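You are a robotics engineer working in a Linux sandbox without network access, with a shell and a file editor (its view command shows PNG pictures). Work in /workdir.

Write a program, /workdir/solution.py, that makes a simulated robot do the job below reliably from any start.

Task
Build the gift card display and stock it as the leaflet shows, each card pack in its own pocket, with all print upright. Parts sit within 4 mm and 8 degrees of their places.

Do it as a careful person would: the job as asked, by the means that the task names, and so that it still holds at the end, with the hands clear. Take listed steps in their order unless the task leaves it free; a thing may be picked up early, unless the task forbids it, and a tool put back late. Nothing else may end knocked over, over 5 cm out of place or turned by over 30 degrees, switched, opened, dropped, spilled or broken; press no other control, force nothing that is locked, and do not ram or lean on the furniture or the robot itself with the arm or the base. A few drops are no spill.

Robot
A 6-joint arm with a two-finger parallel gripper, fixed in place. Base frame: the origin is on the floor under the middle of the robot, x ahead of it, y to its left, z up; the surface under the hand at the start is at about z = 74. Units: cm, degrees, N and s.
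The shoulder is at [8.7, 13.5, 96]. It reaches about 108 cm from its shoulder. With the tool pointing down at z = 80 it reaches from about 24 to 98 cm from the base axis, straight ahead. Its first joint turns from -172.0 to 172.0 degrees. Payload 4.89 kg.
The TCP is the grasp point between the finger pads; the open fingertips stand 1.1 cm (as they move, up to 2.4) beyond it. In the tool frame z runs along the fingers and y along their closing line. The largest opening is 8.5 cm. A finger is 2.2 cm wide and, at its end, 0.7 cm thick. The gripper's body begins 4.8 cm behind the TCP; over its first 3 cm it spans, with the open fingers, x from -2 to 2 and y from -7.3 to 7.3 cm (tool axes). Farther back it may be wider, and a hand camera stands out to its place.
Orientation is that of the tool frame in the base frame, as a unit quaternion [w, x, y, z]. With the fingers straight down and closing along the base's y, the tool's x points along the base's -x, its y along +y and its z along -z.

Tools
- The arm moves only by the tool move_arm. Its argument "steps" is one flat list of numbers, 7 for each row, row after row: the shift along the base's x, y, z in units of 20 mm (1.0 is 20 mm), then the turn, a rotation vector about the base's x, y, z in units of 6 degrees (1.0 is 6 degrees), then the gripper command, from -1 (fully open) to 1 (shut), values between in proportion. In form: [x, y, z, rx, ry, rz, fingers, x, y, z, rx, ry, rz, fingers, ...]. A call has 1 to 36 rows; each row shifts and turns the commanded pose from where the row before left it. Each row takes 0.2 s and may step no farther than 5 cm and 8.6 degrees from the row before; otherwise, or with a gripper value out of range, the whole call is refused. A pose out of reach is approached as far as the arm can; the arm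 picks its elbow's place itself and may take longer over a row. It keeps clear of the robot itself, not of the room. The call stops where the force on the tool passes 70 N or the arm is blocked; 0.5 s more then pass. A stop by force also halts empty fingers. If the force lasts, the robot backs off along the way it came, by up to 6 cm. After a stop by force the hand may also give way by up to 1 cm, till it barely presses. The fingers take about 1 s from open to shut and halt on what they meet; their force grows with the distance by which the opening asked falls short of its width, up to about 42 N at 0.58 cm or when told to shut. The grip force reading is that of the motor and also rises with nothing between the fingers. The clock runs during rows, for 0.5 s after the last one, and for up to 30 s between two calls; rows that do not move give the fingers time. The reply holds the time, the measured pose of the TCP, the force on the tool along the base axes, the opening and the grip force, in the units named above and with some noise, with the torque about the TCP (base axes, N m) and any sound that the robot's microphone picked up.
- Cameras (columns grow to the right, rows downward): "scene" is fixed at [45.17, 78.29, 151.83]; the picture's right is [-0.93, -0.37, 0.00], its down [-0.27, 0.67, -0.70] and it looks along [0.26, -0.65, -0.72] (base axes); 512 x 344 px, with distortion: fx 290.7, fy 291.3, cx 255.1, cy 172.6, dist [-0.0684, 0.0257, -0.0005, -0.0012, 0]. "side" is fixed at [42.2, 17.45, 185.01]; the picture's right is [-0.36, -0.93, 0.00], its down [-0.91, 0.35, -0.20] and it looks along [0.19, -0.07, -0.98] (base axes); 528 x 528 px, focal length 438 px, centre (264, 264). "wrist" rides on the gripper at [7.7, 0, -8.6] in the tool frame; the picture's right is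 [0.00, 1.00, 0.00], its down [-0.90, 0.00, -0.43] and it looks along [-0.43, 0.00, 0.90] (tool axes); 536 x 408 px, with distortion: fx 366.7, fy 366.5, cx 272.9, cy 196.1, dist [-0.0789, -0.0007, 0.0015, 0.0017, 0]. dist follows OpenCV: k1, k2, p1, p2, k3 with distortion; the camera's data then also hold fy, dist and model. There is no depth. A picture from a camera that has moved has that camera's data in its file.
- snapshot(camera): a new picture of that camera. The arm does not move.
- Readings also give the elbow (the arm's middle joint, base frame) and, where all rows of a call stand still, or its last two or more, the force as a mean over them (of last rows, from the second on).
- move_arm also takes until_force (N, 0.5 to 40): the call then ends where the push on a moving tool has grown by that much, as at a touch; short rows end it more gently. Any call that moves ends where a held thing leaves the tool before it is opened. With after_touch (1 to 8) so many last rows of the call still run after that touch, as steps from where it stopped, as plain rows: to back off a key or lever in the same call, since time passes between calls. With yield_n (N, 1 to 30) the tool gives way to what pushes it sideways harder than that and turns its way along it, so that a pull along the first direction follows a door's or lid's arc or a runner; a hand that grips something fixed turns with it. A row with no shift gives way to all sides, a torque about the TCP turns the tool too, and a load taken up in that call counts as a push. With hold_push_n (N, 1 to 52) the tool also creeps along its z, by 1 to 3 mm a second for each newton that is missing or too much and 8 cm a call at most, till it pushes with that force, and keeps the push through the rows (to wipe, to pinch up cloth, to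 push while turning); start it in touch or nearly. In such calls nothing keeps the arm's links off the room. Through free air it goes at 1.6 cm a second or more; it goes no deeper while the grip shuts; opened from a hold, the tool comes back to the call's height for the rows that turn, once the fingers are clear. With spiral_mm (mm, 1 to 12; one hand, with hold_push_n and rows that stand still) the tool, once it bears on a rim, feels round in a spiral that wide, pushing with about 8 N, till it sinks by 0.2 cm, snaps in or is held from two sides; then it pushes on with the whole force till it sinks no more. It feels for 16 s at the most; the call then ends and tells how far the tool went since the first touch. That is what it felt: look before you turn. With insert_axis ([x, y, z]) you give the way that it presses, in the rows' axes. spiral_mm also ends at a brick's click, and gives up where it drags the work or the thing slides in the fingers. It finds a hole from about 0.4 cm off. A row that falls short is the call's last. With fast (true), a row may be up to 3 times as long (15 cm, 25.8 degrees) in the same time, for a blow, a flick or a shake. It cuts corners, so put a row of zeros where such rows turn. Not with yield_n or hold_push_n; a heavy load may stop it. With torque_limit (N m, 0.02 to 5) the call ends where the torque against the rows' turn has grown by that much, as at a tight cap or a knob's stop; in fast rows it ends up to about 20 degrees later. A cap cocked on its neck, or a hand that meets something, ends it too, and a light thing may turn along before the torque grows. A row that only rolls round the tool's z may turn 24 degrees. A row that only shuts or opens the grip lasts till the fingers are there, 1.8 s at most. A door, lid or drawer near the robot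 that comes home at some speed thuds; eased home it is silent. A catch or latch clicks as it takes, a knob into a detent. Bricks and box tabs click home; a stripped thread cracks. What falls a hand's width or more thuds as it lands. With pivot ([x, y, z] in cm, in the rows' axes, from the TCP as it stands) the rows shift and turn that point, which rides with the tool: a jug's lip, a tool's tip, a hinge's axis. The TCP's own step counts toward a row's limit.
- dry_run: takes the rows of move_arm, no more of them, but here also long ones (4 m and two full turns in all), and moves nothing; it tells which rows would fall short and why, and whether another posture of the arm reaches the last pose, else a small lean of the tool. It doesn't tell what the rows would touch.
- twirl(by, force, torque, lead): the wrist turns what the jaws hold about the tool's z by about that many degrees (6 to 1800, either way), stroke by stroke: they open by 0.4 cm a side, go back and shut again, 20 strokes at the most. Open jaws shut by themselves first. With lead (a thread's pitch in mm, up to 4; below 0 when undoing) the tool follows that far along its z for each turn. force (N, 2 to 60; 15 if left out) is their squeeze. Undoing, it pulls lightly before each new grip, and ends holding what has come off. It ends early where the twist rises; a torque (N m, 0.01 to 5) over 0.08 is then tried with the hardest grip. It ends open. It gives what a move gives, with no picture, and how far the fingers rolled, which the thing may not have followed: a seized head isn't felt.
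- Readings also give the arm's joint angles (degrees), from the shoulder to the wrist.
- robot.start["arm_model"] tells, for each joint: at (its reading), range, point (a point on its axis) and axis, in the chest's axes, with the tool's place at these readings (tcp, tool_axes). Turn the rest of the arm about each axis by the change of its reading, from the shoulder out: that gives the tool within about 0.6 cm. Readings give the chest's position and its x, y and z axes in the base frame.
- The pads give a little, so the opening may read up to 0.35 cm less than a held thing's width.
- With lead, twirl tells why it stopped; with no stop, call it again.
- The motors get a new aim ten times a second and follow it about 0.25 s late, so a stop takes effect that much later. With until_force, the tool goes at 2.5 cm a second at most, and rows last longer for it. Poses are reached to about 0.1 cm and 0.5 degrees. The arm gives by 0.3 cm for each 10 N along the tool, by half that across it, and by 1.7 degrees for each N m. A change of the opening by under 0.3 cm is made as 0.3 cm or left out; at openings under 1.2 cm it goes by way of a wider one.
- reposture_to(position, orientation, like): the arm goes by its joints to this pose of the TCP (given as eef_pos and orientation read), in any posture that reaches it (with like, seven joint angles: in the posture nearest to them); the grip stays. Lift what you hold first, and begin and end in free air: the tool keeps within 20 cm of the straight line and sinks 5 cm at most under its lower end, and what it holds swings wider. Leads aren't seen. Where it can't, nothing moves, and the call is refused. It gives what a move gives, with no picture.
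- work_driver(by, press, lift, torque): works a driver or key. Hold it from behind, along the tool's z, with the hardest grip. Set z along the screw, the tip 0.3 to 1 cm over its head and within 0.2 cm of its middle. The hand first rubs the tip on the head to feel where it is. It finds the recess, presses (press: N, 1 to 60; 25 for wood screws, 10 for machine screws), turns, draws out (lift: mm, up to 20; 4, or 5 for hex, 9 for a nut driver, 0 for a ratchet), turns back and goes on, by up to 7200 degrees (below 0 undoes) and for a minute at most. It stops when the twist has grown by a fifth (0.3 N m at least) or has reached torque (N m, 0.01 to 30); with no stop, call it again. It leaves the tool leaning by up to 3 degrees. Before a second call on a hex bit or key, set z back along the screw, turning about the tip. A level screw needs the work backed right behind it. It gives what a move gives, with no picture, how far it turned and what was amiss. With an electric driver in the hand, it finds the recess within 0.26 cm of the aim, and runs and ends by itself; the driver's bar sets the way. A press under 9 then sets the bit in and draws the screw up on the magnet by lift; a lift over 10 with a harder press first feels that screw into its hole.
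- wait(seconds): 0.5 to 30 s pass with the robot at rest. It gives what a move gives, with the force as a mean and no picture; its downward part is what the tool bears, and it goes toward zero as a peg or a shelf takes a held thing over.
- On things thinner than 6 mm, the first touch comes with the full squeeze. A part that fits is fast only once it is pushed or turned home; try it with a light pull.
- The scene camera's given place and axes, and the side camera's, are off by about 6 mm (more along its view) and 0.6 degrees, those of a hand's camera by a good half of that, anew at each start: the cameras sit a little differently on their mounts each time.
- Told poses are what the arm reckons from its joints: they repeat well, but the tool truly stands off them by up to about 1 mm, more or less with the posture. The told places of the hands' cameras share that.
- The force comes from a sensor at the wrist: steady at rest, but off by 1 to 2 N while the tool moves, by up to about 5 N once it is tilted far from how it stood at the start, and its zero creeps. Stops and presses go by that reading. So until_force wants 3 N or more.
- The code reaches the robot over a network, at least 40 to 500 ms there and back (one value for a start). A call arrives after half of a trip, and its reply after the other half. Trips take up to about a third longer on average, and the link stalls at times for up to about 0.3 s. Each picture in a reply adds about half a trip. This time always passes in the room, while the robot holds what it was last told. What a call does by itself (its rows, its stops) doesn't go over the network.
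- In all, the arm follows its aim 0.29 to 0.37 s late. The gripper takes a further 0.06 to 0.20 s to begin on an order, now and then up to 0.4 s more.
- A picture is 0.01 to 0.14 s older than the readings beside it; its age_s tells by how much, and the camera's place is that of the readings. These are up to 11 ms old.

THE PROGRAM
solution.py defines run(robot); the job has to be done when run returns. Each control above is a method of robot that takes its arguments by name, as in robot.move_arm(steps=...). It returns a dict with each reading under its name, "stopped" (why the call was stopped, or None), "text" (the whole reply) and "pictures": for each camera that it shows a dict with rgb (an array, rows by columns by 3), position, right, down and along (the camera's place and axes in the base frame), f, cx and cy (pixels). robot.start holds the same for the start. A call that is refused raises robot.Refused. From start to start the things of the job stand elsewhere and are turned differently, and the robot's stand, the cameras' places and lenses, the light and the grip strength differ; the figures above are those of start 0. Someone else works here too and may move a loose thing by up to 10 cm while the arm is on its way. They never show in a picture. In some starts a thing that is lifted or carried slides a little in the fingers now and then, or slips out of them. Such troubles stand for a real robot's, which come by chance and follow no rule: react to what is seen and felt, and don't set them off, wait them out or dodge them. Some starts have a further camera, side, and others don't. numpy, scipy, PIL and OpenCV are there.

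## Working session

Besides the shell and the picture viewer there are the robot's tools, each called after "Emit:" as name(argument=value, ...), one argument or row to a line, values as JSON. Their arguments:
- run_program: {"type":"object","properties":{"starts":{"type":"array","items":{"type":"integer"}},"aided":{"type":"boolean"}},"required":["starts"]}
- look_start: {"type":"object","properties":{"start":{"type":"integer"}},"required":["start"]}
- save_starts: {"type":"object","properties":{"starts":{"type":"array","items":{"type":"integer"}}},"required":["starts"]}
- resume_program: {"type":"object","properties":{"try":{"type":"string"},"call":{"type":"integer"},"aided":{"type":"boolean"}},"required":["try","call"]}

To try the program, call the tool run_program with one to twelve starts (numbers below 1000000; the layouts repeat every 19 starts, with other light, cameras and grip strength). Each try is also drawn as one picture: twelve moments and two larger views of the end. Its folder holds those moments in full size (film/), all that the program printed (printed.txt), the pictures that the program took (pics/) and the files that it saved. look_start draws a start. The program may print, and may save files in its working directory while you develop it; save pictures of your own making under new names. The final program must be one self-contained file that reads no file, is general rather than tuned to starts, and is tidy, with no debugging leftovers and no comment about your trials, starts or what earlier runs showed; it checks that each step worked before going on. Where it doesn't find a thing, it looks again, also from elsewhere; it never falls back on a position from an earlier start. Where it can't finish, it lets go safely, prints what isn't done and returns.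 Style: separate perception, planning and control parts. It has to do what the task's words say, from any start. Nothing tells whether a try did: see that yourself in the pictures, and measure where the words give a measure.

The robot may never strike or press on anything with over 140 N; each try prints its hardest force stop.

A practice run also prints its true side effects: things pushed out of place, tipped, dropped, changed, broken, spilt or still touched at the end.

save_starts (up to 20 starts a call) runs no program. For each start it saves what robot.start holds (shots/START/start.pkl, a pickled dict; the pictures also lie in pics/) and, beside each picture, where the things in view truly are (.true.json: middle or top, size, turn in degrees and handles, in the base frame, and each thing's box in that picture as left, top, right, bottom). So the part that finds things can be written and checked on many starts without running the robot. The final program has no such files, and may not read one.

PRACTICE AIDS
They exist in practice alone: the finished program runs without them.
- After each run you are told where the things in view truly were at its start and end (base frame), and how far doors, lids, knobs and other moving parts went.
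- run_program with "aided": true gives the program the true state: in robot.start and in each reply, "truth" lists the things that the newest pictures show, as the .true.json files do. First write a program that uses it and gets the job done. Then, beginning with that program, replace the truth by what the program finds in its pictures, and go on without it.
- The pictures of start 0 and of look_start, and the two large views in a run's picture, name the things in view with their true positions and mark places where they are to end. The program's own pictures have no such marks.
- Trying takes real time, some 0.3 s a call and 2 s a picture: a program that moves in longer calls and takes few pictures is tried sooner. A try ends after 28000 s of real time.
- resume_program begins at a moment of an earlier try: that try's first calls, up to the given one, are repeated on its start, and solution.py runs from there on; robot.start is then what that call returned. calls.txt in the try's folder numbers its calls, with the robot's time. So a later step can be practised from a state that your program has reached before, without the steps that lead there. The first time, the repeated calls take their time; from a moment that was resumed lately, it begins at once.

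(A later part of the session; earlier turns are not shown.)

```bash
cd /workdir/dev && cat src/55_scene.py
```

```text
# ======================================================================================
# Perception: what stands where
# ======================================================================================

PACK_COLOURS = ('red', 'orange', 'green', 'blue', 'purple', 'pink')
FALLS = {SIDE: [(90, 0, 0), (-90, 0, 0)], HEADER: [(90, 0, 0)], STRIP: [(90, 0, 0)],
         SHELF: [(90, 0, 0), (0, 90, 0)], PACK: [(90, 0, 0), (0, 90, 0)]}


def freedom(thing, shift):
    """The spread of a thing's pose if it may be off by this shift: what rests flat on the table stays flat."""
    turn = 5 * shift
    if thing.racked or thing.shape is LEAFLET:
        return shift, shift, 0.1, 2.0, 0.1, turn
    if thing.flat:
        return shift, shift, 0.1, 0.1, 0.1, turn
    return shift, shift, shift / 2, turn, turn, turn


def leanings(thing):
    """The poses of a thing that is propped up along one edge or at one end, and else rests on the table."""
    pitch = np.degrees(2.5 / thing.shape.size[0])
    for way, turn in itertools.product((-1, 1), ((25, 0, 0), (50, 0, 0), (0, pitch, 0), (0, 2 * pitch, 0))):
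        tilted = replace(thing, pose=thing.level @ frame(turn=way * np.array(turn)) @ inverse(thing.level) @ thing.pose)
        yield shifted(tilted.pose, -tilted.heights[0] * UP)


def mishaps(shape, place):
    """The poses of a part that has missed its place: caught higher up, or, for a shelf, off to one end and tipped."""
    for rise in np.arange(0.5, 2.6, 0.5):
        for pitch in np.degrees(np.arange(-2, 3) * min(rise, 1.0) / shape.size[0]):
            yield shifted(place, rise * UP) @ frame(turn=(0, pitch, 0))
    depth = place[2, 3] - TABLE_HEIGHT - BASE_TOP
    for way, shift in itertools.product((-1, 1), np.arange(0.6, 7, 0.5)) if shape is SHELF else ():
        overhang = shape.size[0] / 2 - shift
        tipped = overhang < SIDE_X - 0.4
        notch = frame((way * (SIDE_X - 0.4 * tipped), 0, SHELF_LIP))
        pitch = np.degrees(np.arcsin((depth if tipped else -SHELF_LIP) / (SIDE_X - 0.4 + overhang)))
        yield place @ notch @ frame((0, 0, 0), (0, -way * pitch, 0)) @ inverse(notch) @ frame((way * shift, 0, 0))


def slips(shape, hold, slants, fresh, pressed):
    """How a part may have moved between the pads: a motion, the spread round it, and how unlikely it is.

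    It may slide down, also at the slants that it was carried at, or pivot with the heavy end down if it is held
    off its balance. Pressed against something, it may pivot either way.
    """
    def moved(slide, pivot, slant=0):
        return frame(slide * frame(turn=(0, slant, 0))[:3, :3] @ -UP, (0, pivot, 0))

    still, lever = np.eye(4), carried(hold, shape.balance)[0]
    cases = [(still, (0.08, 0.06, 0.2), 0), (still, (0.25, 0.25, 0.2), 0.07)] if fresh else [(still, (0.02, 0.06, 0.2), 0)]
    if abs(lever) < 1.2:
        slants = {0, *slants}
    else:
        cases += [(moved(0.1, np.sign(lever) * pivot), (0.05, 0.15, 2.0), 0.12 + 0.003 * pivot) for pivot in (1.5, 4, 7)]
    for slant, slide in itertools.product(sorted(slants), np.arange(0.3, 7, 0.3)):
        motion = moved(slide, 0, slant)
        pads = np.abs(inverse(motion @ hold)[:3, 3] - shape.middle) - shape.size / 2
        if pads.max() < 1.4:
            cases.append((motion, (0.3 if slant else 0.08, 0.3, 0.2), 0.07 + 0.06 * min(slide, 2.1) + 0.03 * bool(slant)))
    doubt = 0.12 if pressed else 0.22
    return cases + [(moved(0, pivot), (0.1, 0.2, 2.0), doubt + 0.003 * abs(pivot)) for pivot in range(-16, 17, 4)]


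class Scene:
    """The things on the table; a thing's pose is None while it isn't known."""

    LIKELY, SURE, BEYOND_DOUBT, FLAWLESS = 0.72, 0.9, 1.15, 1.45

    def __init__(self):
        self.camera = WristCamera()
        self.base, self.leaflet = Thing('base', BASE, 'blue'), Thing('leaflet', LEAFLET, 'white')
        self.parts = [Thing('header', HEADER, 'blue'), Thing('strip', STRIP, 'coral')]
        self.parts += [Thing('side', SIDE, 'yellow') for _ in range(2)]
        self.parts += [Thing('shelf', SHELF, 'white') for _ in range(3)]
        self.parts += [Thing(f'{colour} pack', PACK, colour) for colour in PACK_COLOURS]
        self.racks = [Thing('rack', shape, 'white') for shape in (SIDE_RACK, SIGN_RACK)]

    def known(self, *but):
        return [thing for thing in [self.base, self.leaflet, *self.racks, *self.parts]
                if thing.pose is not None and thing not in but]

    def missing(self):
        return [thing for thing in [self.leaflet, *self.parts] if thing.pose is None]

    def sketch(self, pictures):
        """Places the base and the leaflet by colour alone, as the camera isn't calibrated yet."""
        for thing, pattern in ((self.base, resting_pattern(BASE, 'blue')), (self.leaflet, leaflet_pattern())):
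            guesses = Scan(pictures, self.known(thing)).guesses(pattern, 1)
            thing.pose = guesses[0][1] if guesses and guesses[0][0] > 0.55 else None

    def guesses(self, thing, scan, fallen):
        """Poses that the thing may have: standing as it is laid out, or in any way if it may have fallen."""
        if thing.shape is LEAFLET:
            return [pose for _, pose in scan.guesses(leaflet_pattern(), 2)]
        rests = [((0, 0, 0), RACK_FLOOR * (thing.shape in RACKS))]
        if fallen:
            rests += [*itertools.product(FALLS[thing.shape], (0.0, BASE_TOP)), ((0, 0, 0), BASE_TOP)]
        scored = [guess for rest in rests for guess in scan.guesses(resting_pattern(thing.shape, thing.colour, *rest))]
        scored = sorted(scored, key=lambda guess: -guess[0])[:10]
        poses = [pose for score, pose in scored if score > max(0.25, 0.7 * scored[0][0])]
        if fallen and thing.shape in (SHELF, HEADER):
            poses = [pose @ flip for pose in poses for flip in flips(thing.shape)[::2]]
        if thing.shape is SIDE:
            poses += [other.pose @ frame((0, way * 2 * RACKS[SIDE][1], 0)) for other in self.known(thing)
                      if other.shape is SIDE and other.racked for way in (-1, 1)]
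        return poses if thing.last_seen is None else [*poses, thing.last_seen]

    def plausible(self, thing, pictures, others):
        """Whether a thing at this pose is clear of its likes and shows its colour; white tells too little."""
        points = carried(thing.pose, thing.shape.core)
        if any(other.shape.spans(carried(inverse(other.pose), points)).mean() > 0.2
               for other in others if other.colour == thing.colour and other.shape not in (LEAFLET, BASE)):
            return False
        shades = []
        for picture in pictures:
            pixels = picture.project(points)
            seen = picture.shows(pixels) & ~hidden(picture.pose[:3, 3], points, others)
            shades += list(sampled(likeness(picture, thing.colour), pixels[seen]))
        return thing.colour == 'white' or sum(shades) >= 0.3 * len(shades)

    def best_fit(self, thing, pictures, poses, spread, best=(0.0, None)):
        """The merit and the pose that the best of these guesses comes to, if it beats the best so far."""
        others = self.known(thing)
        for pose in poses:
            trial = replace(thing, pose=pose)
            fit = fit_edges(pictures, [trial], trial.level, spread(trial), others)
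            trial.pose = fit.motion @ pose
            if fit.merit > best[0] and fit.expected > 11 and self.plausible(trial, pictures, others):
                best = fit.merit, trial.pose
        return best

    def find(self, thing, pictures, area=TABLE_AREA, fallen=False):
        """Searches the pictures for the thing, and notes its pose if its edges bear it out."""
        poses = self.guesses(thing, Scan(pictures, self.known(thing), area), fallen)
        best = self.best_fit(thing, pictures, poses, lambda trial: freedom(trial, 1.4))
        if fallen and best[0] < self.BEYOND_DOUBT and thing.shape is not LEAFLET:
            leaning = [pose for guess in poses[:4] for pose in leanings(replace(thing, pose=guess))]
            to_beat = best[0] + 0.05, best[1]
            best = self.best_fit(thing, pictures, leaning, lambda _: (1.2, 1.2, 0.8, 14, 7, 7), to_beat)
        thing.pose = best[1] if best[0] > self.LIKELY else None

    def find_missing(self, pictures, area=TABLE_AREA, fallen=False):
        found = self.missing()
        for thing in found:
            self.find(thing, pictures, area, fallen)
        found = [thing for thing in found if thing.pose is not None]
        for rack in self.racks:
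            self.find_rack(rack, pictures)
        for part in found:
            self.face_print(part, pictures, either_way_up=abs(part.pose[2, 2]) < 0.7)

    def find_rack(self, rack, pictures):
        """A rack stands between the two parts that it holds, or to one side of a single one."""
        parts = [part for part in self.known() if part.racked and RACKS[part.shape][0] is rack.shape]
        feet = np.reshape([part.pose[:3, 3] for part in parts], (-1, 3))
        if rack.pose is not None and rack.shape.spans(carried(inverse(rack.pose), feet)).all():
            self.refit(rack, pictures, freedom(rack, 0.8))
        elif len(parts) == 2:
            rack.pose = shifted(parts[0].level, (parts[1].pose - parts[0].pose)[:3, 3] / 2)
            rack.pose[2, 3] = TABLE_HEIGHT
        elif parts:
            poses = [parts[0].level @ frame((0, way * RACKS[parts[0].shape][1], TABLE_HEIGHT - parts[0].middle[2]))
                     for way in (-1, 1)]
            rack.pose = self.best_fit(rack, pictures, poses, lambda trial: freedom(trial, 0.4))[1]

    def refit(self, thing, pictures, spread):
        """Improves a known thing's pose; tells whether the pictures show it about there."""
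        fit = fit_edges(pictures, [thing], thing.level, spread, self.known(thing))
        seen = fit.support > 0.5 and fit.weakest > 0.33
        if seen:
            thing.pose = fit.motion @ thing.pose
        return seen

    def forget_moved(self, things, pictures, merit):
        """Drops the poses of the things that the pictures should show, and don't show with this merit."""
        for thing in things:
            fit = fit_edges(pictures, [thing], thing.level, freedom(thing, 0.4), self.known(thing))
            if fit.expected > 8 * len(pictures) and fit.merit < merit:
                thing.forget()

    def find_at(self, part, pictures, place):
        """Looks for a part in its place, or caught near it; its pose is None if it isn't there."""
        def spread(_):
            return 0.3, 0.15, 0.3, 3, 1, 0.6

        best = self.best_fit(part, pictures, [place], spread)
        if best[0] < 1.05:
            best = self.best_fit(part, pictures, mishaps(part.shape, place), spread, (best[0] + 0.05, best[1]))
        part.forget()
        part.pose = best[1] if best[0] > self.SURE else None

    def ink(self, part, pose, pictures):
        """How many spots on the upper half of the part's front show print, and how many are seen."""
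        length, thickness, height = part.shape.size
        spots = grid(np.linspace(-0.4, 0.4, 40) * length, [-thickness / 2], np.linspace(0.57, 0.9, 8) * height)
        points, counts = carried(pose, spots), np.zeros(2)
        for picture in pictures:
            eye, pixels = picture.pose[:3, 3], picture.project(points)
            if angle_between(eye - pose[:3, 3], -pose[:3, 1]) < 72:
                pixels = pixels[picture.shows(pixels) & ~hidden(eye, points, self.known(part))]
                shades = sampled(picture.rgb, pixels).min(1)
                if len(shades) > 40:
                    counts += (shades > 1.25 * np.percentile(shades, 25) + 12).sum(), len(shades)
        return counts

    def face_print(self, part, pictures, either_way_up, enough=1.0):
        """Turns the frame of a printed part so that the print is in the upper half of its front.

        It stays as it is if that shows a large enough share of ink. Packs are printed on both faces.
        """
        if part.shape in PRINTED and part.pose is not None:
            count = 4 if either_way_up and part.shape is not HEADER else 2
            poses = [part.pose @ flip for flip in flips(part.shape)[:count]]
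            counts = np.array([self.ink(part, pose, pictures) for pose in poses])
            if part.shape is PACK:
                counts = np.repeat(counts[::2] + counts[1::2], 2, axis=0)
            part.pose = poses[np.argmax(np.minimum((counts[:, 0] + 2.4) / (counts[:, 1] + 40), enough))]

    def read_plan(self, pictures):
        """The pack colour of each pocket in the leaflet's plan, by (row, side); None if unclear."""
        pockets = list(itertools.product(range(len(NOTCHES)), (-1, 1)))
        votes = np.zeros((len(pockets), len(PACK_COLOURS)))
        for number, (row, side) in enumerate(pockets):
            drawn = grid(side * POCKET_X + np.linspace(-3, 3, 9), [SIDE_Y + NOTCHES[row][0]]) * PLAN_SCALE + PLAN_MIDDLE
            points = carried(self.leaflet.pose, np.insert(drawn, 1, -0.2, axis=1))
            seen = 1.0
            for picture in pictures:
                pixels = picture.project(points)
                pixels = pixels[picture.shows(pixels) & ~hidden(picture.pose[:3, 3], points, self.known())]
                votes[number] += [sampled(likeness(picture, colour), pixels).sum() for colour in PACK_COLOURS]
                seen += len(pixels)
            votes[number] /= seen
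        rows, columns = linear_sum_assignment(-votes)
        if np.sort(votes[rows, columns])[1] < 0.3:
            return None
        return {pockets[row]: PACK_COLOURS[column] for row, column in zip(rows, columns)}

    def hold_in(self, picture, part, way=(), fresh=False, pressed=False):
        """Refits a held part after the tool poses of its way here; tells whether it is seen.

        Only a fresh grip is fitted across the pads.
        """
        picture, pads = narrowed(picture, part.colour), picture.tool @ frame((0, 0, fingertip(picture.opening) - 0.8))
        ahead = unit(np.cross(pads[:3, 1], UP))
        pads[:3, 0], pads[:3, 2] = ahead, np.cross(ahead, pads[:3, 1])
        across, lean = (0.15, 0.6) if fresh else (0.02, 0.08)
        ups = [(inverse(pads) @ picture.tool)[:3, :3] @ tool[2, :3] for tool in way]
        slants = {22.5 * round(heading_of(up[[2, 0]]) / 22.5) for up in ups} - {0}
        hold, best = inverse(pads) @ part.pose, (0.0, None)
        for motion, (along, down, turn), doubt in slips(part.shape, hold, slants, fresh, pressed):
            if best[0] + doubt < self.FLAWLESS:
                trial = replace(part, pose=pads @ motion @ hold)
                fit = fit_edges([picture], [trial], pads, (along, across, down, lean, turn, lean), self.known(part))
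                merit = fit.merit - doubt * np.clip(40 / (fit.expected + 1), 1, 2)
                if fit.support > 0.5 and merit > best[0]:
                    best = merit, fit.motion @ trial.pose
        if best[1] is not None:
            part.pose = best[1]
        return best[1] is not None

    def register(self, pictures, display, reach=0.4, guess=None):
        """Shifts the display as a whole to where the pictures show it; False if they show that it is gone."""
        motion = np.eye(4) if guess is None else guess @ inverse(self.base.pose)
        trials = [replace(thing, pose=motion @ thing.pose) for thing in display]
        spread = reach, reach, 0.1, 0.1, 0.1, 2 * reach
        fit = fit_edges(pictures, trials, trials[0].level, spread, self.known(*display))
        in_view = fit.expected > 50
        if in_view and fit.merit > self.LIKELY:
            for thing, trial in zip(display, trials):
                thing.pose = fit.motion @ trial.pose
            return True
        return guess is None and (fit.merit > 0.6 or not in_view)

    def relocate(self, pictures, display):
        """Searches the pictures for a display that has been moved; tells whether it is found."""
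        guesses = Scan(pictures, self.known(*display)).guesses(resting_pattern(BASE, 'blue'))
        poses = [pose if pose[:3, 0] @ self.base.pose[:3, 0] > 0 else pose @ HALF_TURN for _, pose in guesses]
        return any(self.register(pictures, display, 2.0, pose) for pose in poses)
```

```bash
cd /workdir/dev && cat src/90_job.py
```

```text
class Hand:
    """Takes the gripper, its camera and the part that it holds round the known things."""

    def __init__(self, arm, router, scene):
        self.arm, self.router, self.scene = arm, router, scene
        self.part, self.hold, self.way = None, None, []

    @property
    def body(self):
        spheres = hand_spheres(round(self.arm.opening, 1))
        return np.vstack([spheres, skin_spheres(self.part.shape, self.hold)]) if self.part else spheres

    def travel(self, goal, room=-1.0):
        """Goes to the goal; False if there is no way, or if there isn't that much room there."""
        things = self.scene.known(self.part)
        if goal is None or self.router.room([goal], self.body, things) < room:
            return False
        routes = (self.router.route(self.arm.tool, goal, self.body, things, margin) for margin in (1.0, 0.5))
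        waypoints = next(filter(None, routes), [])
        legs = zip([self.arm.tool, *waypoints], waypoints) if self.part else ()
        self.way = [tool for leg in legs for tool in self.router.kinematics.between(*leg, np.linspace(0, 1, 9))]
        stopped = waypoints and self.arm.follow(waypoints, *((3.0, 7.0) if self.part else (4.0, 8.0)))
        if stopped:
            raise Trouble(f'the arm stopped on its way: {stopped}')
        return bool(waypoints)

    def look(self, target, views, count=1):
        """Pictures of the target from the first views (distance, heading, slant) that the hand can get to."""
        reached = (self.arm.picture() for view in views if self.travel(viewpoint(target, *view), 1.5))
        return list(itertools.islice(reached, count))

    def measure(self, **known):
        """Takes a picture and sees how the part lies in the hand; gives the picture and whether the part shows."""
        if self.arm.opening < 0.2:
            raise Trouble(f'the {self.part.name} has slipped out')
        picture = self.arm.picture()
        self.part.pose = picture.tool @ self.hold
        seen = self.scene.hold_in(picture, self.part, self.way, **known)
        self.hold, self.way = inverse(picture.tool) @ self.part.pose, []
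        return picture, seen

    def let_go(self, opening, back):
        self.arm.grip(opening)
        self.part = None
        self.arm.feel(-back * self.arm.tool[:3, 2], 12, 0.5)

    def rise(self):
        """Lifts the empty hand over the things round it and opens it."""
        tool = self.arm.tool
        tops = [thing.heights[1] for thing in self.scene.known(self.scene.leaflet)
                if np.linalg.norm((thing.middle - tool[:3, 3])[:2]) < 20]
        clear = self.router.raised(tool, hand_spheres(FULL_OPENING), TABLE_HEIGHT + max([6, *tops]) + 1, 0)
        if not self.travel(clear):
            self.arm.feel(8 * UP, self.arm.TOUCH, 0.5)
        self.arm.grip(FULL_OPENING)


# ======================================================================================
# Control: looking round
# ======================================================================================

SURVEYS = [[((44, -2), 60, -5, 10), ((48, 38), 60, 45, 12), ((78, 38), 54, 65, 22), ((86, 14), 56, 0, 32),
            ((86, -14), 56, -15, 32), ((64, 20), 52, -70, 22), ((76, -40), 54, -70, 22), ((46, -42), 60, -55, 12),
            ((62, -28), 52, 70, 22)],
           [((40, -30), 54, -100, 15), ((70, -44), 54, -35, 28), ((72, -14), 52, -75, 25), ((90, 0), 58, 0, 38),
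            ((72, 14), 52, 75, 25), ((70, 44), 54, 25, 28), ((40, 30), 54, 100, 15), ((46, 0), 52, 60, 18)]]
BASE_VIEWS = [[(36, 100, 15), (36, 0, 15), (36, -100, 15), (34, 0, 50)],
              [(40, 55, 25), (40, -55, 25), (42, 0, 35), (32, 20, 20)]]


class Lookout:
    """Takes the pictures that the scene needs, and more from elsewhere where something isn't found."""

    def __init__(self, hand):
        self.hand, self.scene, self.seats = hand, hand.scene, []

    @property
    def display(self):
        return [self.scene.base] + [seat.part for seat in self.seats if seat.part]

    @property
    def loose(self):
        return [part for part in self.scene.known(*self.display) if part in self.scene.parts]

    def survey(self, views):
        return [picture for spot, *view in views for picture in self.hand.look((*spot, TABLE_HEIGHT + 2), [view])]

    def look_round(self, spot, distance=42):
        """Pictures of a spot from the robot's side and from both hands."""
        bearing, pictures = heading_of(spot - self.hand.router.kinematics.origin), []
        for turn in (75, 0, -75):
            views = [(distance + farther, bearing + share * turn, slant) for share in (1, 0.7, 0.4)
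                     for farther in (0, 8) for slant in (28, 40, 15, 52)]
            pictures += self.hand.look(spot, views)
        return pictures

    def take_stock(self):
        """Finds all things and reads the leaflet."""
        scene, pictures = self.scene, []
        for views, close_views in zip(SURVEYS, BASE_VIEWS):
            pictures += self.survey(views)
            scene.sketch(pictures)
            if scene.base.pose is not None:
                pictures += self.hand.look(scene.base.middle + 1.3 * UP, close_views, len(close_views))
                if calibrate(scene.camera, pictures, scene.base):
                    break
        else:
            raise Trouble('the base is not found')
        scene.leaflet.pose = None
        scene.find_missing(pictures)
        if scene.missing():
            pictures = self.survey(SURVEYS[1])
            scene.find_missing(pictures, fallen=True)
        if scene.leaflet.pose is None:
            raise Trouble('the leaflet is not found')
        plan = scene.read_plan(pictures) or scene.read_plan(self.look_round(scene.leaflet.middle, 50))
        if plan is None:
            raise Trouble('the leaflet cannot be read')
        self.seats = assembly_order(scene.base, plan)

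    def view_display(self, target, turns=(0,)):
        """Pictures of the display from its front, turned by so much."""
        ahead = heading_of(self.scene.base.pose[:3, 1])
        return [picture for turn in turns for picture in self.hand.look(target, [
            (distance, ahead + turn + aside, slant) for aside in (0, 25, -25, 60, -60)
            for distance in (34, 40) for slant in (45, 35, 25)])]

    def view_seat(self, seat, turns):
        return self.view_display(carried(self.scene.base.pose, seat.local[:3, 3] / 2 + 5 * UP), turns)

    def sits(self, seat, part, pictures):
        """Whether the pictures show the part in the seat, with its print upright and to the front."""
        self.scene.find_at(part, pictures, seat.pose)
        self.scene.face_print(part, pictures, either_way_up=True, enough=0.16)
        return seat.turn_of(part) is not None

    def check(self, seat, part):
        """Notes a part as seated if it is seen in its seat."""
        for turns in ((0,), (40, -40)):
            pictures = self.view_seat(seat, turns)
            self.scene.register(pictures, self.display)
            if self.sits(seat, part, pictures):
                seat.part = part
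                return
        raise Trouble(f'the {seat.name} is not in its seat')

    def check_stopover(self, part):
        if not self.scene.refit(part, self.look_round(part.middle, 36), freedom(part, 0.8)):
            raise Trouble(f'the {part.name} does not stand as it was put')

    def inspect(self):
        """Looks over the whole display, and counts a seat as empty again if its part is no longer in it."""
        pictures = self.view_display(self.scene.base.middle + 7 * UP, (35, -35, 0))
        self.scene.register(pictures, self.display)
        for seat in self.seats:
            if seat.part and seat.shape in PRINTED and not self.sits(seat, seat.part, pictures):
                seat.part = None

    def review(self, spot, *suspects):
        """Finds again whatever has moved or fallen round a spot.

        A part may have fallen into its seat. Side views must bear that out, as what is behind can mimic it.
        """
        scene, middle = self.scene, self.scene.base.middle
        front = self.view_display(middle + 4 * UP)
        if not scene.register(front, self.display) and not scene.relocate(self.look_round(middle, 50), self.display):
            raise Trouble('the display is lost from sight')
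        pictures = self.look_round(np.append(spot[:2], TABLE_HEIGHT + 2))
        scene.forget_moved([part for part in self.loose if part in suspects], pictures, scene.SURE)
        scene.forget_moved(self.loose, pictures, scene.LIKELY)
        scene.forget_moved(self.display[1:], front, scene.LIKELY)
        for seat in self.seats:
            if seat.part and seat.part.pose is None:
                seat.part = None
            part = next(filter(seat.takes, scene.missing()), None)
            if part and seat.ready:
                scene.find_at(part, front, seat.pose)
                if part.pose is not None:
                    scene.find_at(part, front + self.view_seat(seat, (40, -40)), seat.pose)
        scene.find_missing(pictures, [(centre - 30, centre + 30) for centre in spot[:2]], fallen=True)
        for views in SURVEYS:
            if scene.missing():
                scene.find_missing(self.survey(views), fallen=True)


# ======================================================================================
# Control: the job
# ======================================================================================

class Job:
    """Fills the seats in their order, and takes up again what goes wrong."""

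    ROUNDS, MOST_ATTEMPTS = 2, 12
    NUDGES = (0, 0), (0, 0), (0, 0.12), (0, -0.12)

    def __init__(self, robot):
        self.scene, kinematics = Scene(), Kinematics(robot.start)
        self.arm, self.router = Arm(robot, kinematics, self.scene.camera), Router(kinematics)
        self.hand = Hand(self.arm, self.router, self.scene)
        self.lookout, self.planner = Lookout(self.hand), None
        self.attempts, self.vouched, self.home = Counter(), set(), None

    def confirm(self, part, shift):
        """Sees from here that the part is where it was, unless other views have just vouched for it.

        One view can't place a part that lies aslant, so such a part keeps close to its known pose.
        """
        spread = freedom(part, shift if part.racked or part.flat else 0.2)
        if not self.scene.refit(part, [self.arm.picture()], spread) and part not in self.vouched:
            raise Trouble(f'the {part.name} has moved')

    def approach(self, part, pick):
        """Brings the open fingers in line with the part, looking at it on the way."""
        arm, stand = self.arm, shifted(pick.entry(part), pick.stand_off)
        if not self.hand.travel(stand):
            raise Trouble(f'there is no way to the {part.name}')
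        self.confirm(part, 0.8)
        arm.grip(pick.opening)
        if arm.creep(pick.entry(part)):
            arm.creep(stand)
            raise Trouble(f'the hand met something on its way to the {part.name}')
        self.confirm(part, 0.5)
        if np.abs(offset(arm.tool, pick.entry(part)) / (0.25, 0.25, 1, 1.5, 1.5, 1.5)).max() > 1:
            arm.align(np.eye(4), pick.entry(part))

    def take(self, part, pick):
        arm, hand = self.arm, self.hand
        self.approach(part, pick)
        if arm.feel(pick.grip(part)[:3, 3] - arm.tool[:3, 3], arm.TOUCH, 0.5):
            hand.let_go(pick.opening, pick.back)
            raise Trouble(f'the fingers met something at the {part.name}')
        arm.grip(0.0)
        if not -0.3 < arm.opening - pick.grasp.width < 0.3 + abs(pick.roll) / 40:
            hand.let_go(pick.opening, pick.back)
            raise Trouble(f'the {part.name} is not in the grip')
        self.home = Seat(f'old place of the {part.name}', part.shape, part.pose)
        hand.part, hand.hold = part, inverse(arm.tool) @ part.pose
        stopped = arm.slide(pick.lift * UP, 0.6)
        if stopped:
            raise Trouble(f'the {part.name} did not come up: {stopped}')
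        if not pick.roll or arm.opening < pick.grasp.width + 0.1:
            hand.hold = pick.grasp.squared(hand.hold)
        if not hand.measure(fresh=True)[1] and part not in self.vouched:
            arm.feel(-pick.lift * UP, arm.TOUCH)
            part.pose = self.home.pose
            hand.let_go(pick.opening, pick.back)
            raise Trouble(f'the {part.name} is not held as it should be')

    def drag(self, part, pick, shift):
        """Slides a lying part over the table, and looks where it has got to."""
        arm = self.arm
        self.approach(part, pick)
        if not arm.feel(-(pick.back + 1.0) * UP, 5, 0.5):
            raise Trouble(f'the fingers did not meet the {part.name}')
        start = arm.tool
        arm.rub(shifted(start, shift))
        part.pose = shifted(part.pose, (arm.tool - start)[:3, 3] * (1, 1, 0))
        arm.slide(pick.back * UP)
        self.hand.rise()
        self.lookout.review(part.middle, part)

    def plan_drop(self, seat, turn):
        part = self.hand.part
        drop = self.planner.drop(part, self.hand.hold, self.arm.opening, seat.pose @ turn, self.scene.known(part))
        if drop is None:
            raise Trouble(f'the hand has no room at the {seat.name}')
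        return drop

    def measure(self, seat, pressed=False):
        """Sees how the part lies in the hand and where the seat is; False if the display seems to be gone."""
        picture, _ = self.hand.measure(pressed=pressed)
        if seat.base and not self.scene.register([picture], self.lookout.display):
            return False
        for support in seat.supports:
            if support.shape is SHELF:
                self.scene.refit(support.part, [picture], (0.25, 0.15, 0.05, 0.1, 0.1, 0.5))
        return True

    def heights(self, seat, turn):
        """How high the points of the held part are over where they belong."""
        skin = self.hand.part.shape.skin
        return (carried(self.arm.tool @ self.hand.hold, skin) - carried(seat.pose @ turn, skin))[:, 2]

    def ease(self, seat, idle):
        """Presses a caught part lightly to feel where it rests, and shifts it away from there."""
        arm, axes = self.arm, seat.pose[:3, :3]
        arm.slide(-0.35 * UP)
        force, torque = (arm.load - idle) @ axes
        if force[2] > 3:
            moment = torque - np.cross(arm.tool[:3, :3] @ self.hand.hold[:3, 3] @ axes, force)
            away = np.clip([4 * moment[1] / self.hand.part.shape.size[0], 3 * force[1]] / force[2], -1, 1)
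            arm.slide(0.38 * UP + 0.17 * axes[:, :2] @ away)

    def lower(self, seat, turn, drop):
        """Lowers the held part from over its seat; tells whether it gets deep enough to be let go."""
        arm, idle = self.arm, self.arm.load
        for _ in range(4):
            depth = self.heights(seat, turn).mean() - (drop.release or -0.15)
            bears = bool(arm.feel(-depth * UP, 15 if drop.in_slot else 6) or (arm.load - idle)[0, 2] > 5)
            self.measure(seat, pressed=bears)
            heights = self.heights(seat, turn)
            if heights.max() < 0.9 + (0 if bears else drop.release):
                return True
            if not (bears and drop.in_slot) or np.ptp(heights) > 0.7:
                break
            self.ease(seat, idle)
        return False

    def put(self, seat, turn):
        """Brings the held part into the seat and lets it go there."""
        arm, hand = self.arm, self.hand

        def over_seat(height, nudge=(0, 0)):
            return shifted(seat.pose @ turn, seat.pose[:3, :2] @ nudge + height * UP)

        drop = self.plan_drop(seat, turn)
        if not hand.travel(over_seat(drop.hover + self.planner.ARRIVAL) @ inverse(hand.hold)):
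            raise Trouble(f'there is no way to the {seat.name}')
        for nudge in self.NUDGES:
            if not self.measure(seat):
                raise Trouble('the display has moved')
            drop = self.plan_drop(seat, turn)
            arm.align(hand.hold, over_seat(drop.hover + 0.2))
            self.measure(seat)
            arm.align(hand.hold, over_seat(drop.hover, nudge))
            if self.lower(seat, turn, drop):
                hand.part.pose = seat.pose @ turn
                hand.let_go(drop.opening, drop.back)
                return
            arm.slide((drop.hover + 1.0 - self.heights(seat, turn).min()) * UP, 0.6)
        raise Trouble(f'the {hand.part.name} did not go in')

    def empty_hand(self):
        """Puts a held part back where it stood; failing that, lowers it till it rests and lets it go."""
        arm, hand = self.arm, self.hand
        if hand.part:
            arm.grip(0.0)
            with suppress(Trouble):
                if arm.opening > 0.2:
                    self.put(self.home, np.eye(4))
        if hand.part:
            hand.part.pose = arm.tool @ hand.hold
            hand.part.forget()
            if arm.opening > 0.2:
                arm.feel((TABLE_HEIGHT - lowest(placed(arm.tool, hand.body))) * UP, 5, 0.5)
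                hand.let_go(min(arm.opening + 1.0, FULL_OPENING), 3.0)
            hand.part = None

    def recover(self, part, before, grasp):
        """Empties the hand and finds out what is where now; if the part is as before, its grasp gets the blame."""
        self.empty_hand()
        self.hand.rise()
        self.lookout.review(carried(part.last_seen if part.pose is None else part.pose, part.shape.middle), part)
        if part.pose is not None and np.abs(offset(before, part.pose) / (1, 1, 1, 8, 8, 8)).max() < 0.5:
            self.vouched.add(part)
            self.planner.failures[part, grasp] += 1
        else:
            self.vouched.discard(part)

    def carry_out(self, transfer, seat):
        self.take(transfer.part, transfer.pick)
        self.put(transfer.seat, transfer.turn)
        self.hand.rise()
        if transfer.seat is seat:
            self.lookout.check(seat, transfer.part)
        else:
            self.lookout.check_stopover(transfer.part)

    def advance(self, seat):
        """Takes the next step toward filling the seat, and looks again if that goes wrong."""
        parts = list(filter(seat.takes, self.lookout.loose))
        arrived = [part for part in parts if seat.turn_of(part) is not None]
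        step = None if arrived else self.planner.plan(seat, self.lookout.loose, self.scene.known())
        part = step.part if step else (arrived or parts)[0]
        before = part.pose
        self.attempts[seat] += 1 if step else 4
        try:
            if arrived:
                self.lookout.check(seat, part)
            elif isinstance(step, Transfer):
                self.carry_out(step, seat)
            elif isinstance(step, Drag):
                self.drag(part, step.pick, step.shift)
            else:
                raise Trouble(f'no grasp is found for the {seat.name}')
        except Trouble as trouble:
            print(f'Looking again, as {trouble}.')
            self.recover(part, before, step and step.pick.grasp)

    def empty_seats(self):
        return [seat for seat in self.lookout.seats if not seat.part]

    def next_seat(self, may_skip):
        """The first empty seat if it can be filled; with leave to skip, the first that can."""
        return next((seat for seat in self.empty_seats()[:None if may_skip else 1] if seat.ready
                     and self.attempts[seat] < self.MOST_ATTEMPTS and any(map(seat.takes, self.lookout.loose))), None)

    def work(self):
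        self.lookout.take_stock()
        self.planner = Planner(self.router, self.scene.known())
        for rounds_left in reversed(range(self.ROUNDS)):
            self.attempts.clear()
            while seat := self.next_seat(may_skip=not rounds_left):
                self.advance(seat)
            self.lookout.inspect()
            if not self.empty_seats():
                return
            if rounds_left:
                self.lookout.review(self.scene.base.middle)
        raise Trouble('all attempts are used up')


def run(robot):
    job = Job(robot)
    try:
        job.work()
        print('The display is built and stocked.')
    except Trouble as trouble:
        job.empty_hand()
        with suppress(Trouble):
            job.hand.rise()
        undone = ', '.join(seat.name for seat in job.empty_seats()) or 'everything'
        print(f'Stopped, as {trouble}. Not done: {undone}.')
```

```bash
cd /workdir/dev && cat t44.py replay.py lib.py; cat src/10_geometry.py src/20_shapes.py src/30_hand.py
```

```text
from replay import *
import time
R=Replay('032_start173'); R.seat(4); sc=R.sc; seat=R.seats[4]
sh=next(p for p in sc.parts if p.shape is SHELF and p not in R.used); sh.pose=None
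P=[R.pic(n) for n in (221,224,226)]
sc.find(sh,P,[(26,86),(10,70)],True); sc.refit(sh,[R.pic(228)],freedom(sh,0.8)); sc.refit(sh,[R.pic(231,4.6)],freedom(sh,0.5))
K=Kinematics(pickle.load(open('/workdir/shots/154/start.pkl','rb')))
p=R.pic(235,2.6); sh.pose=shifted(sh.pose,1.3*UP); b=sh.pose; print(sc.hold_in(p,sh,fresh=True),offset(b,sh.pose))
hold=inverse(p.tool)@sh.pose; last=p; ims=[]
for n in (239,241,244):
    p=R.pic(n,2.6); sh.pose=b=p.tool@hold; t=time.time()
    way=K.between(last.tool,p.tool,np.linspace(0,1,9)) if n==239 else ()
    print(n,sc.hold_in(p,sh,way),offset(b,sh.pose),'centre',sh.middle,round(time.time()-t,1),round(fit_edges([p],[sh],sh.pose,(0.01,)*6).merit,2),round(fit_edges([p],[replace(sh,pose=b)],sh.pose,(0.01,)*6).merit,2)); hold=inverse(p.tool)@sh.pose
for ns in ([251],[253,255],[259],[259,253,255]):
    pics=[R.pic(n) for n in ns]; sh.pose=None; sc.register(pics,[sc.base]+R.used); t=time.time(); sc.find_at(sh,pics,seat.pose)
    print(ns,None if sh.pose is None else (sh.middle,sh.pose[2,:3],round(fit_edges(pics,[sh],sh.pose,(0.01,)*6,sc.known(sh)).merit,2)),round(time.time()-t,1))
if sh.pose is not None:
    PL=Planner(Router(K),sc.known()); tr=PL.plan(seat,[p for p in sc.parts if p not in R.used],sc.known())
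    print(tr and (tr.part.name,tr.seat.name,offset(POINTING_DOWN,tr.pick.grasp.tips),tr.pick.roll,tr.pick.opening,tr.pick.lift))
from lib import *
import json,os
from PIL import Image
class Replay:
    def __init__(s,name):
        s.D=f'/workdir/runs/{name}/pics'
        s.fs=sorted(glob.glob(s.D+'/*_wrist.json'),key=lambda f:int(os.path.basename(f).split('_')[0]))
        s.sc=sc=Scene(); P=[s.pic(f) for f in s.fs[1:14]]
        sc.sketch(P[:9]); assert calibrate(sc.camera,P,sc.base); sc.leaflet.pose=None; sc.find_missing(P)
        s.seats=assembly_order(sc.base,sc.read_plan(P)); s.used=[]
    def pic(s,f,opening=8.5):
        if isinstance(f,int): f=f'{s.D}/{f:03d}_wrist.json'
        d=json.load(open(f)); d['rgb']=np.array(Image.open(f[:-4]+'png').convert('RGB')); return Picture(d,s.sc.camera,opening)
    def seat(s,n):
        for seat in s.seats[:n]:
            p=next(p for p in s.sc.parts if seat.takes(p) and p not in s.used); s.used.append(p); p.pose=seat.pose; seat.part=p
import glob,sys,types,pickle,numpy as np,cv2
src=''.join(open(f).read() for f in sorted(glob.glob('/workdir/dev/src/*.py')))
open('/workdir/dev/sol.py','w').write(src)
from sol import *
import sol
np.set_printoptions(precision=3,suppress=True,linewidth=170)
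def from_truth(t):
    return frame((t['centre'][0],t['centre'][1],t['foot_top_z'][0]),(0,0,t['yaw']))
def draw(pic,things,others=(),sc=2,flip=True):
    im=np.clip(pic.rgb[...,::-1]*(0.6+0.4*pic.free()[...,None])+60*(1-pic.free()[...,None]),0,255).astype(np.uint8)
    im=cv2.resize(im,None,fx=sc,fy=sc,interpolation=cv2.INTER_CUBIC)
    for th in things:
        s=EdgeSight(pic,th,[o for o in others if o is not th],4,th.pose)
        if not len(s.pixels): continue
        m,c=s.nearest_edges(1.5)
        for p,mm,cc,w in zip(s.pixels,m,c,s.weights):
            col=(0,255,0) if abs(mm)<1 and cc>2.5 else (0,0,255)
            if w<0.1: col=(255,128,0)
            cv2.circle(im,tuple(int(round(v)) for v in ((p+0.5)*sc-0.5)*8),10,col,-1,cv2.LINE_AA,3)
    return np.ascontiguousarray(im[::-1,::-1]) if flip else im
def tile(ims,n=2,path='/workdir/view/a.png'):
    ims=list(ims)
    while len(ims)%n: ims.append(ims[0]*0)
    cv2.imwrite(path,np.vstack([np.hstack(ims[i:i+n]) for i in range(0,len(ims),n)]))
SH={'stepped side':SIDE,'card shelf':SHELF,'orange strip':STRIP,'header sign':HEADER,'display base':BASE,'side rack':SIDE_RACK,'sign rack':SIGN_RACK,'leaflet':LEAFLET}
def truth_things(truths):
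    th={}
    for tr in truths:
        for t in tr or []: th[(t['name'],tuple(t['centre']))]=t
    out=[]
    for t in th.values():
        sh=SH.get(t['name'],PACK); pose=from_truth(t)
        if sh is LEAFLET: pose=frame((*t['centre'][:2],74),(0,0,t['yaw']))@frame((0,-9.55,0))@LEAFLET_REST
        out.append(Thing(t['name'],sh,'',pose))
    return out
def surveys():
    for f in sorted(glob.glob('/workdir/runs/*/survey.pkl')):
        S=pickle.load(open(f,'rb')); cam=WristCamera()
        yield int(f.split('start')[1].split('/')[0]),cam,[Picture(s[1],cam,s[5]) for s in S],truth_things([s[2] for s in S])
CO={'stepped side':'yellow','card shelf':'white','orange strip':'coral','header sign':'blue','display base':'blue','leaflet':'white'}
def err(pose,T,name,shape):
    best=None
    for t in T:
        if t.name!=name: continue
        o=offset(t.pose,pose)
        if shape is not SIDE and abs(o[5])>90: o=offset(t.pose,pose@frame(turn=(0,0,180)))
        if best is None or np.linalg.norm(o[:3])<np.linalg.norm(best[:3]): best=o
    return best
"""Builds the gift card display and stocks it as its leaflet shows.

Lengths are in cm and angles in degrees. A pose is a 4 x 4 matrix; a part's own frame has its
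origin in the middle of its foot, x along its length, y through its thickness and z up.
"""
import itertools
from collections import Counter
from contextlib import suppress
from copy import copy
from dataclasses import dataclass, field, replace
from functools import lru_cache

import cv2
import numpy as np
from scipy.optimize import linear_sum_assignment
from scipy.spatial.transform import Rotation

# ======================================================================================
# Geometry
# ======================================================================================

UP = np.array([0.0, 0.0, 1.0])


def frame(at=(0, 0, 0), turn=(0, 0, 0)):
    """The pose with this origin and this rotation vector."""
    pose = np.eye(4)
    pose[:3, :3] = cv2.Rodrigues(np.radians(np.asarray(turn, float)))[0]
    pose[:3, 3] = at
    return pose


HALF_TURN = frame(turn=180 * UP)


def inverse(pose):
    out = np.eye(4)
    out[:3, :3] = pose[:3, :3].T
    out[:3, 3] = -pose[:3, :3].T @ pose[:3, 3]
    return out


def carried(pose, points):
    return np.asarray(points, float) @ pose[:3, :3].T + pose[:3, 3]


def shifted(pose, shift):
    out = pose.copy()
    out[:3, 3] += shift
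    return out


def turn_of(pose):
    return Rotation.from_matrix(pose[:3, :3]).as_rotvec(degrees=True)


def offset(start, end):
    """Shift and turn from one pose to another, as six numbers in the axes of the first."""
    step = inverse(start) @ end
    return np.concatenate([step[:3, 3], turn_of(step)])


def nudged(pose, step):
    return pose @ frame(step[:3], step[3:])


def unit(vector):
    return vector / (np.linalg.norm(vector, axis=-1, keepdims=True) + 1e-12)


def angle_between(first, second):
    return float(np.degrees(np.arccos(np.clip(unit(first) @ unit(second), -1, 1))))


def wrapped(angle):
    return (angle + 180) % 360 - 180


def heading_of(direction):
    return float(np.degrees(np.arctan2(direction[1], direction[0])))


def grid(*axes):
    return np.array(list(itertools.product(*axes)), float)


# ======================================================================================
# The kit: shapes of the parts and their seats in the display
# ======================================================================================

def box(x, y, z):
    return [(x[0], y[0], z[0]), (x[1], y[1], z[1])]


def loop(corners):
    return list(zip(corners, corners[1:] + corners[:1]))


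def level_rim(x, y, z):
    return loop([(x[0], y[0], z), (x[1], y[0], z), (x[1], y[1], z), (x[0], y[1], z)])


def slab_edges(outline, thickness):
    """The edges of an outline in x and z that is drawn out along y."""
    front, back = ([(x, side * thickness / 2, z) for x, z in outline] for side in (-1, 1))
    return loop(front) + loop(back) + list(zip(front, back))


def oblong(length, height):
    return [(-length / 2, 0), (length / 2, 0), (length / 2, height), (-length / 2, height)]


def mirrored(half):
    return half + [(-x, z) for x, z in reversed(half)]


class Shape:
    """A rigid part: boxes that fill it, and points along the edges that a camera can see."""

    def __init__(self, boxes, edges, spacing=0.45):
        self.boxes = np.array(boxes, float)
        self.low, self.high = self.boxes[:, 0].min(0), self.boxes[:, 1].max(0)
        self.middle = (self.low + self.high) / 2
        self.size = self.high - self.low
        self.balance = np.average(self.boxes.mean(1), axis=0, weights=np.ptp(self.boxes, axis=1).prod(1))
        points, directions, numbers = [], [], []
        for number, (start, end) in enumerate(np.array(edges, float)):
            length = np.linalg.norm(end - start)
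            if length > 0.35:
                count = max(3, round(length / spacing))
                points += [start + (end - start) * (i + 1) / (count + 1) for i in range(count)]
                directions += [(end - start) / length] * count
                numbers += [number] * count
        self.points, self.directions = np.array(points), np.array(directions)
        self.edge_numbers = np.array(numbers)
        self.skin = np.vstack([self.points[::2], np.array(edges, float)[:, 0]])
        self.core = self.middle + grid(np.linspace(-0.4, 0.4, 9), [0], (-0.35, -0.1, 0.15, 0.35)) * self.size

    def gaps(self, points):
        """The distance of each point from the part, below zero inside it."""
        beyond = np.maximum(self.boxes[:, 0] - points[:, None], points[:, None] - self.boxes[:, 1])
        return (np.linalg.norm(np.maximum(beyond, 0), axis=2) + np.minimum(beyond.max(2), 0)).min(1)

    def spans(self, points):
        """Which points lie in the box round the part."""
        return (np.abs(points - self.middle) < self.size / 2).all(1)

    def rest(self, tilt):
        """The pose with this tilt that stands centred on the origin."""
        pose = frame(turn=tilt)
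        return shifted(pose, np.abs(pose[2, :3]) @ self.size / 2 * UP - carried(pose, self.middle))


TABLE_HEIGHT = 74.0
BASE_TOP = 2.6
SLOT_FLOOR = 0.7
SIDE_X, SIDE_Y, STRIP_Y = 10.1, 0.8, -8.4
NOTCHES = [(-5.55, 3.3), (-0.75, 6.5), (4.05, 9.7)]
FORK_X, FORK_FLOOR = 6.75, 12.7
SHELF_LIP, POCKET_X, POCKET_FLOOR = 0.8, 4.82, 1.2
HEADER_TAB = 1.2
RACK_FLOOR = 0.5
LEAFLET_REST = frame((0, 0, 0.45), (-30, 0, 0))
PLAN_MIDDLE, PLAN_SCALE = (10.08, 4.43), 0.354


def base_shape():
    slots = [((x - 0.42, x + 0.42), (SIDE_Y - 7.79, SIDE_Y + 7.79)) for x in (-SIDE_X, SIDE_X)]
    slots.append(((-8.55, 8.55), (STRIP_Y - 0.22, STRIP_Y + 0.22)))
    edges = slab_edges(oblong(25.0, BASE_TOP), 19.4)
    for x, y in slots:
        edges += level_rim(x, y, BASE_TOP - 0.15)
    low, top = (0, BASE_TOP), BASE_TOP - 0.15
    boxes = [box((-12.5, 12.5), (-9.7, 9.7), (0, top)),
             box((-12.5, -10.67), (-9.7, 9.7), low), box((10.67, 12.5), (-9.7, 9.7), low),
             box((-9.53, 9.53), (-8.03, 9.7), low), box((-12.5, 12.5), (8.7, 9.7), low),
             box((-12.5, 12.5), (-9.7, -8.77), low)]
    return Shape(boxes, edges, spacing=0.8)


def side_shape():
    columns = [(-7.75, NOTCHES[0][1] + 1.4)]
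    for (x, floor), riser in zip(NOTCHES, (NOTCHES[1][1] + 1.4, NOTCHES[2][1] + 1.4, 14.9)):
        columns += [(x - 1.37, floor), (x + 1.37, riser)]
    columns += [(FORK_X - 0.26, FORK_FLOOR), (FORK_X + 0.26, 14.9), (7.75, 0)]
    outline, boxes = [(-7.75, 0)], []
    for number, ((left, top), (right, _)) in enumerate(zip(columns, columns[1:])):
        boxes.append(box((left, right), (-0.4, 0.4), (0, top)))
        if number % 2:
            outline += [(left, top), (right, top)]
        else:
            outline += [(left, top - 0.2), (left + 0.2, top), (right - 0.2, top), (right, top - 0.2)]
    return Shape(boxes, slab_edges(outline + [(7.75, 0)], 0.8))


def shelf_shape():
    edges = slab_edges(mirrored([(10.6, SHELF_LIP), (10.6, 0.3), (10.9, 0), (11.2, 0), (11.2, 3.2)]), 2.6)
    length, width = (-11.2, 11.2), (-1.3, 1.3)
    boxes = [box(length, width, (SHELF_LIP, POCKET_FLOOR))]
    for flare, top in ((0.0, 3.05), (0.15, 3.2)):
        half_length, half_width, walls = 4.38 + flare, 0.88 + flare, (SHELF_LIP, top)
        boxes.append(box((half_length - POCKET_X, POCKET_X - half_length), width, walls))
        for side in (-1, 1):
            pocket = (side * POCKET_X - half_length, side * POCKET_X + half_length), (-half_width, half_width)
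            edges += level_rim(*pocket, top if flare else POCKET_FLOOR)
            edges += [] if flare else level_rim(*pocket, top)[1::2]
            boxes += [box(sorted((side * (POCKET_X + half_length), side * 11.2)), width, walls),
                      box(length, sorted((side * half_width, side * 1.3)), walls)]
    boxes += [box(sorted((side * 10.6, side * 11.2)), width, (0, SHELF_LIP)) for side in (-1, 1)]
    return Shape(boxes, edges)


def plain_shape(length, thickness, height, spacing=0.45):
    boxes = [box((-length / 2, length / 2), (-thickness / 2, thickness / 2), (0, height))]
    return Shape(boxes, slab_edges(oblong(length, height), thickness), spacing)


def pack_shape():
    """Its edges are rounded, so they show a little inside its box."""
    outline = [(x, z + 0.02) for x, z in oblong(8.55, 5.36)]
    return Shape([box((-4.3, 4.3), (-0.8, 0.8), (0, 5.4))], slab_edges(outline, 1.57))


def header_shape():
    outline = mirrored([(9.4, 0), (9.6, 0.2), (9.6, HEADER_TAB), (11.7, HEADER_TAB), (11.7, 10.6)])
    boxes = [box((-11.7, 11.7), (-0.2, 0.2), (HEADER_TAB, 10.6)), box((-9.6, 9.6), (-0.2, 0.2), (0, 10.6))]
    return Shape(boxes, slab_edges(outline, 0.4), spacing=0.6)


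def leaflet_shape():
    plan = [(PLAN_MIDDLE[0] + x * PLAN_SCALE, -0.15, PLAN_MIDDLE[1] + y * PLAN_SCALE)
            for x, y in ((-12.5, -9.7), (12.5, -9.7), (12.5, 9.7), (-12.5, 9.7))]
    sheet = [(x, -0.15, z) for x, z in oblong(42.0, 29.7)]
    return Shape([box((-21, 21), (-0.15, 0.15), (0, 29.7))], loop(sheet) + loop(plan), spacing=1.0)


BASE, SIDE, SHELF, HEADER = base_shape(), side_shape(), shelf_shape(), header_shape()
PACK, STRIP = pack_shape(), plain_shape(17.0, 0.4, 4.6)
SIDE_RACK, SIGN_RACK = plain_shape(12.0, 9.0, 2.0), plain_shape(14.0, 8.5, 2.0)
LEAFLET = leaflet_shape()
PRINTED = PACK, STRIP, HEADER
RACKS = {SIDE: (SIDE_RACK, 2.5), HEADER: (SIGN_RACK, 2.1), STRIP: (SIGN_RACK, 2.1)}


def flips(shape):
    """The half turns that lay a shape's box onto itself, beginning with none."""
    turns = [(0, 0, 0), (0, 0, 180), (0, 180, 0), (180, 0, 0)]
    return [frame(shape.middle, turn) @ frame(-shape.middle) for turn in turns]


# ======================================================================================
# The hand's shape
# ======================================================================================

FULL_OPENING = 8.5
CAMERA_MOUNT = frame((7.7, 0, -8.67)) @ frame(turn=(0, -25.5, 0)) @ frame(turn=(0, 0, 90))
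POINTING_DOWN = frame(turn=(0, 180, 0))


def link_angle(opening):
    return np.arcsin((opening / 2 - 0.49) / 5.715)


def fingertip(opening):
    """How far the fingertips stand beyond the TCP."""
    return 1.1 + 5.5 * (np.cos(link_angle(opening)) - np.cos(link_angle(FULL_OPENING)))


@lru_cache(maxsize=None)
def hand_spheres(opening):
    """Spheres (x, y, z, radius) in the tool frame that fill the gripper and its camera."""
    face, tip = opening / 2, fingertip(opening)
    swing = link_angle(FULL_OPENING) - link_angle(opening) - 0.13
    heel, knuckle = (face + 0.8, tip - 4.45), (face + 2.55, tip - 4.95)
    crank = (3.06 + 3.18 * np.cos(swing), -8.35 + 3.18 * np.sin(swing))
    bars = [((face + 0.35, tip - 0.35), (face + 0.35, tip - 3.5), 6, (-0.75, 0, 0.75), 0.35),
            ((face + 0.9, tip - 1.25), (face + 0.9, tip - 4.4), 7, (-0.4, 0.4), 0.47),
            (heel, knuckle, 4, (-1.2, -0.4, 0.4, 1.2), 0.62),
            (knuckle, crank, 6, (-0.8, 0, 0.8), 0.65),
            (heel, (1.27, -7.7), 6, (-1.3, 0, 1.3), 0.65),
            ((3.06, -8.35), crank, 3, (-0.6, 0.6), 0.8)]
    spheres = [(x, side * y, z, radius) for start, end, count, columns, radius in bars
               for y, z in np.linspace(start, end, count) for x in columns for side in (-1, 1)]
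    spheres += [(0, y, -9.3, 3.1) for y in (-1.2, 1.2)] + [(0, 0, z, 4.3) for z in (-12, -15, -18, -21)]
    spheres += [(8.2, y, -10.0, 2.3) for y in (-0.5, 0.5)] + [(5.0, 0, -11.8, 1.6)]
    spheres += [(-4.5, y, z, 1.75) for y in (-0.6, 0.6) for z in (-9.5, -11.3)]
    return np.array(spheres)
```

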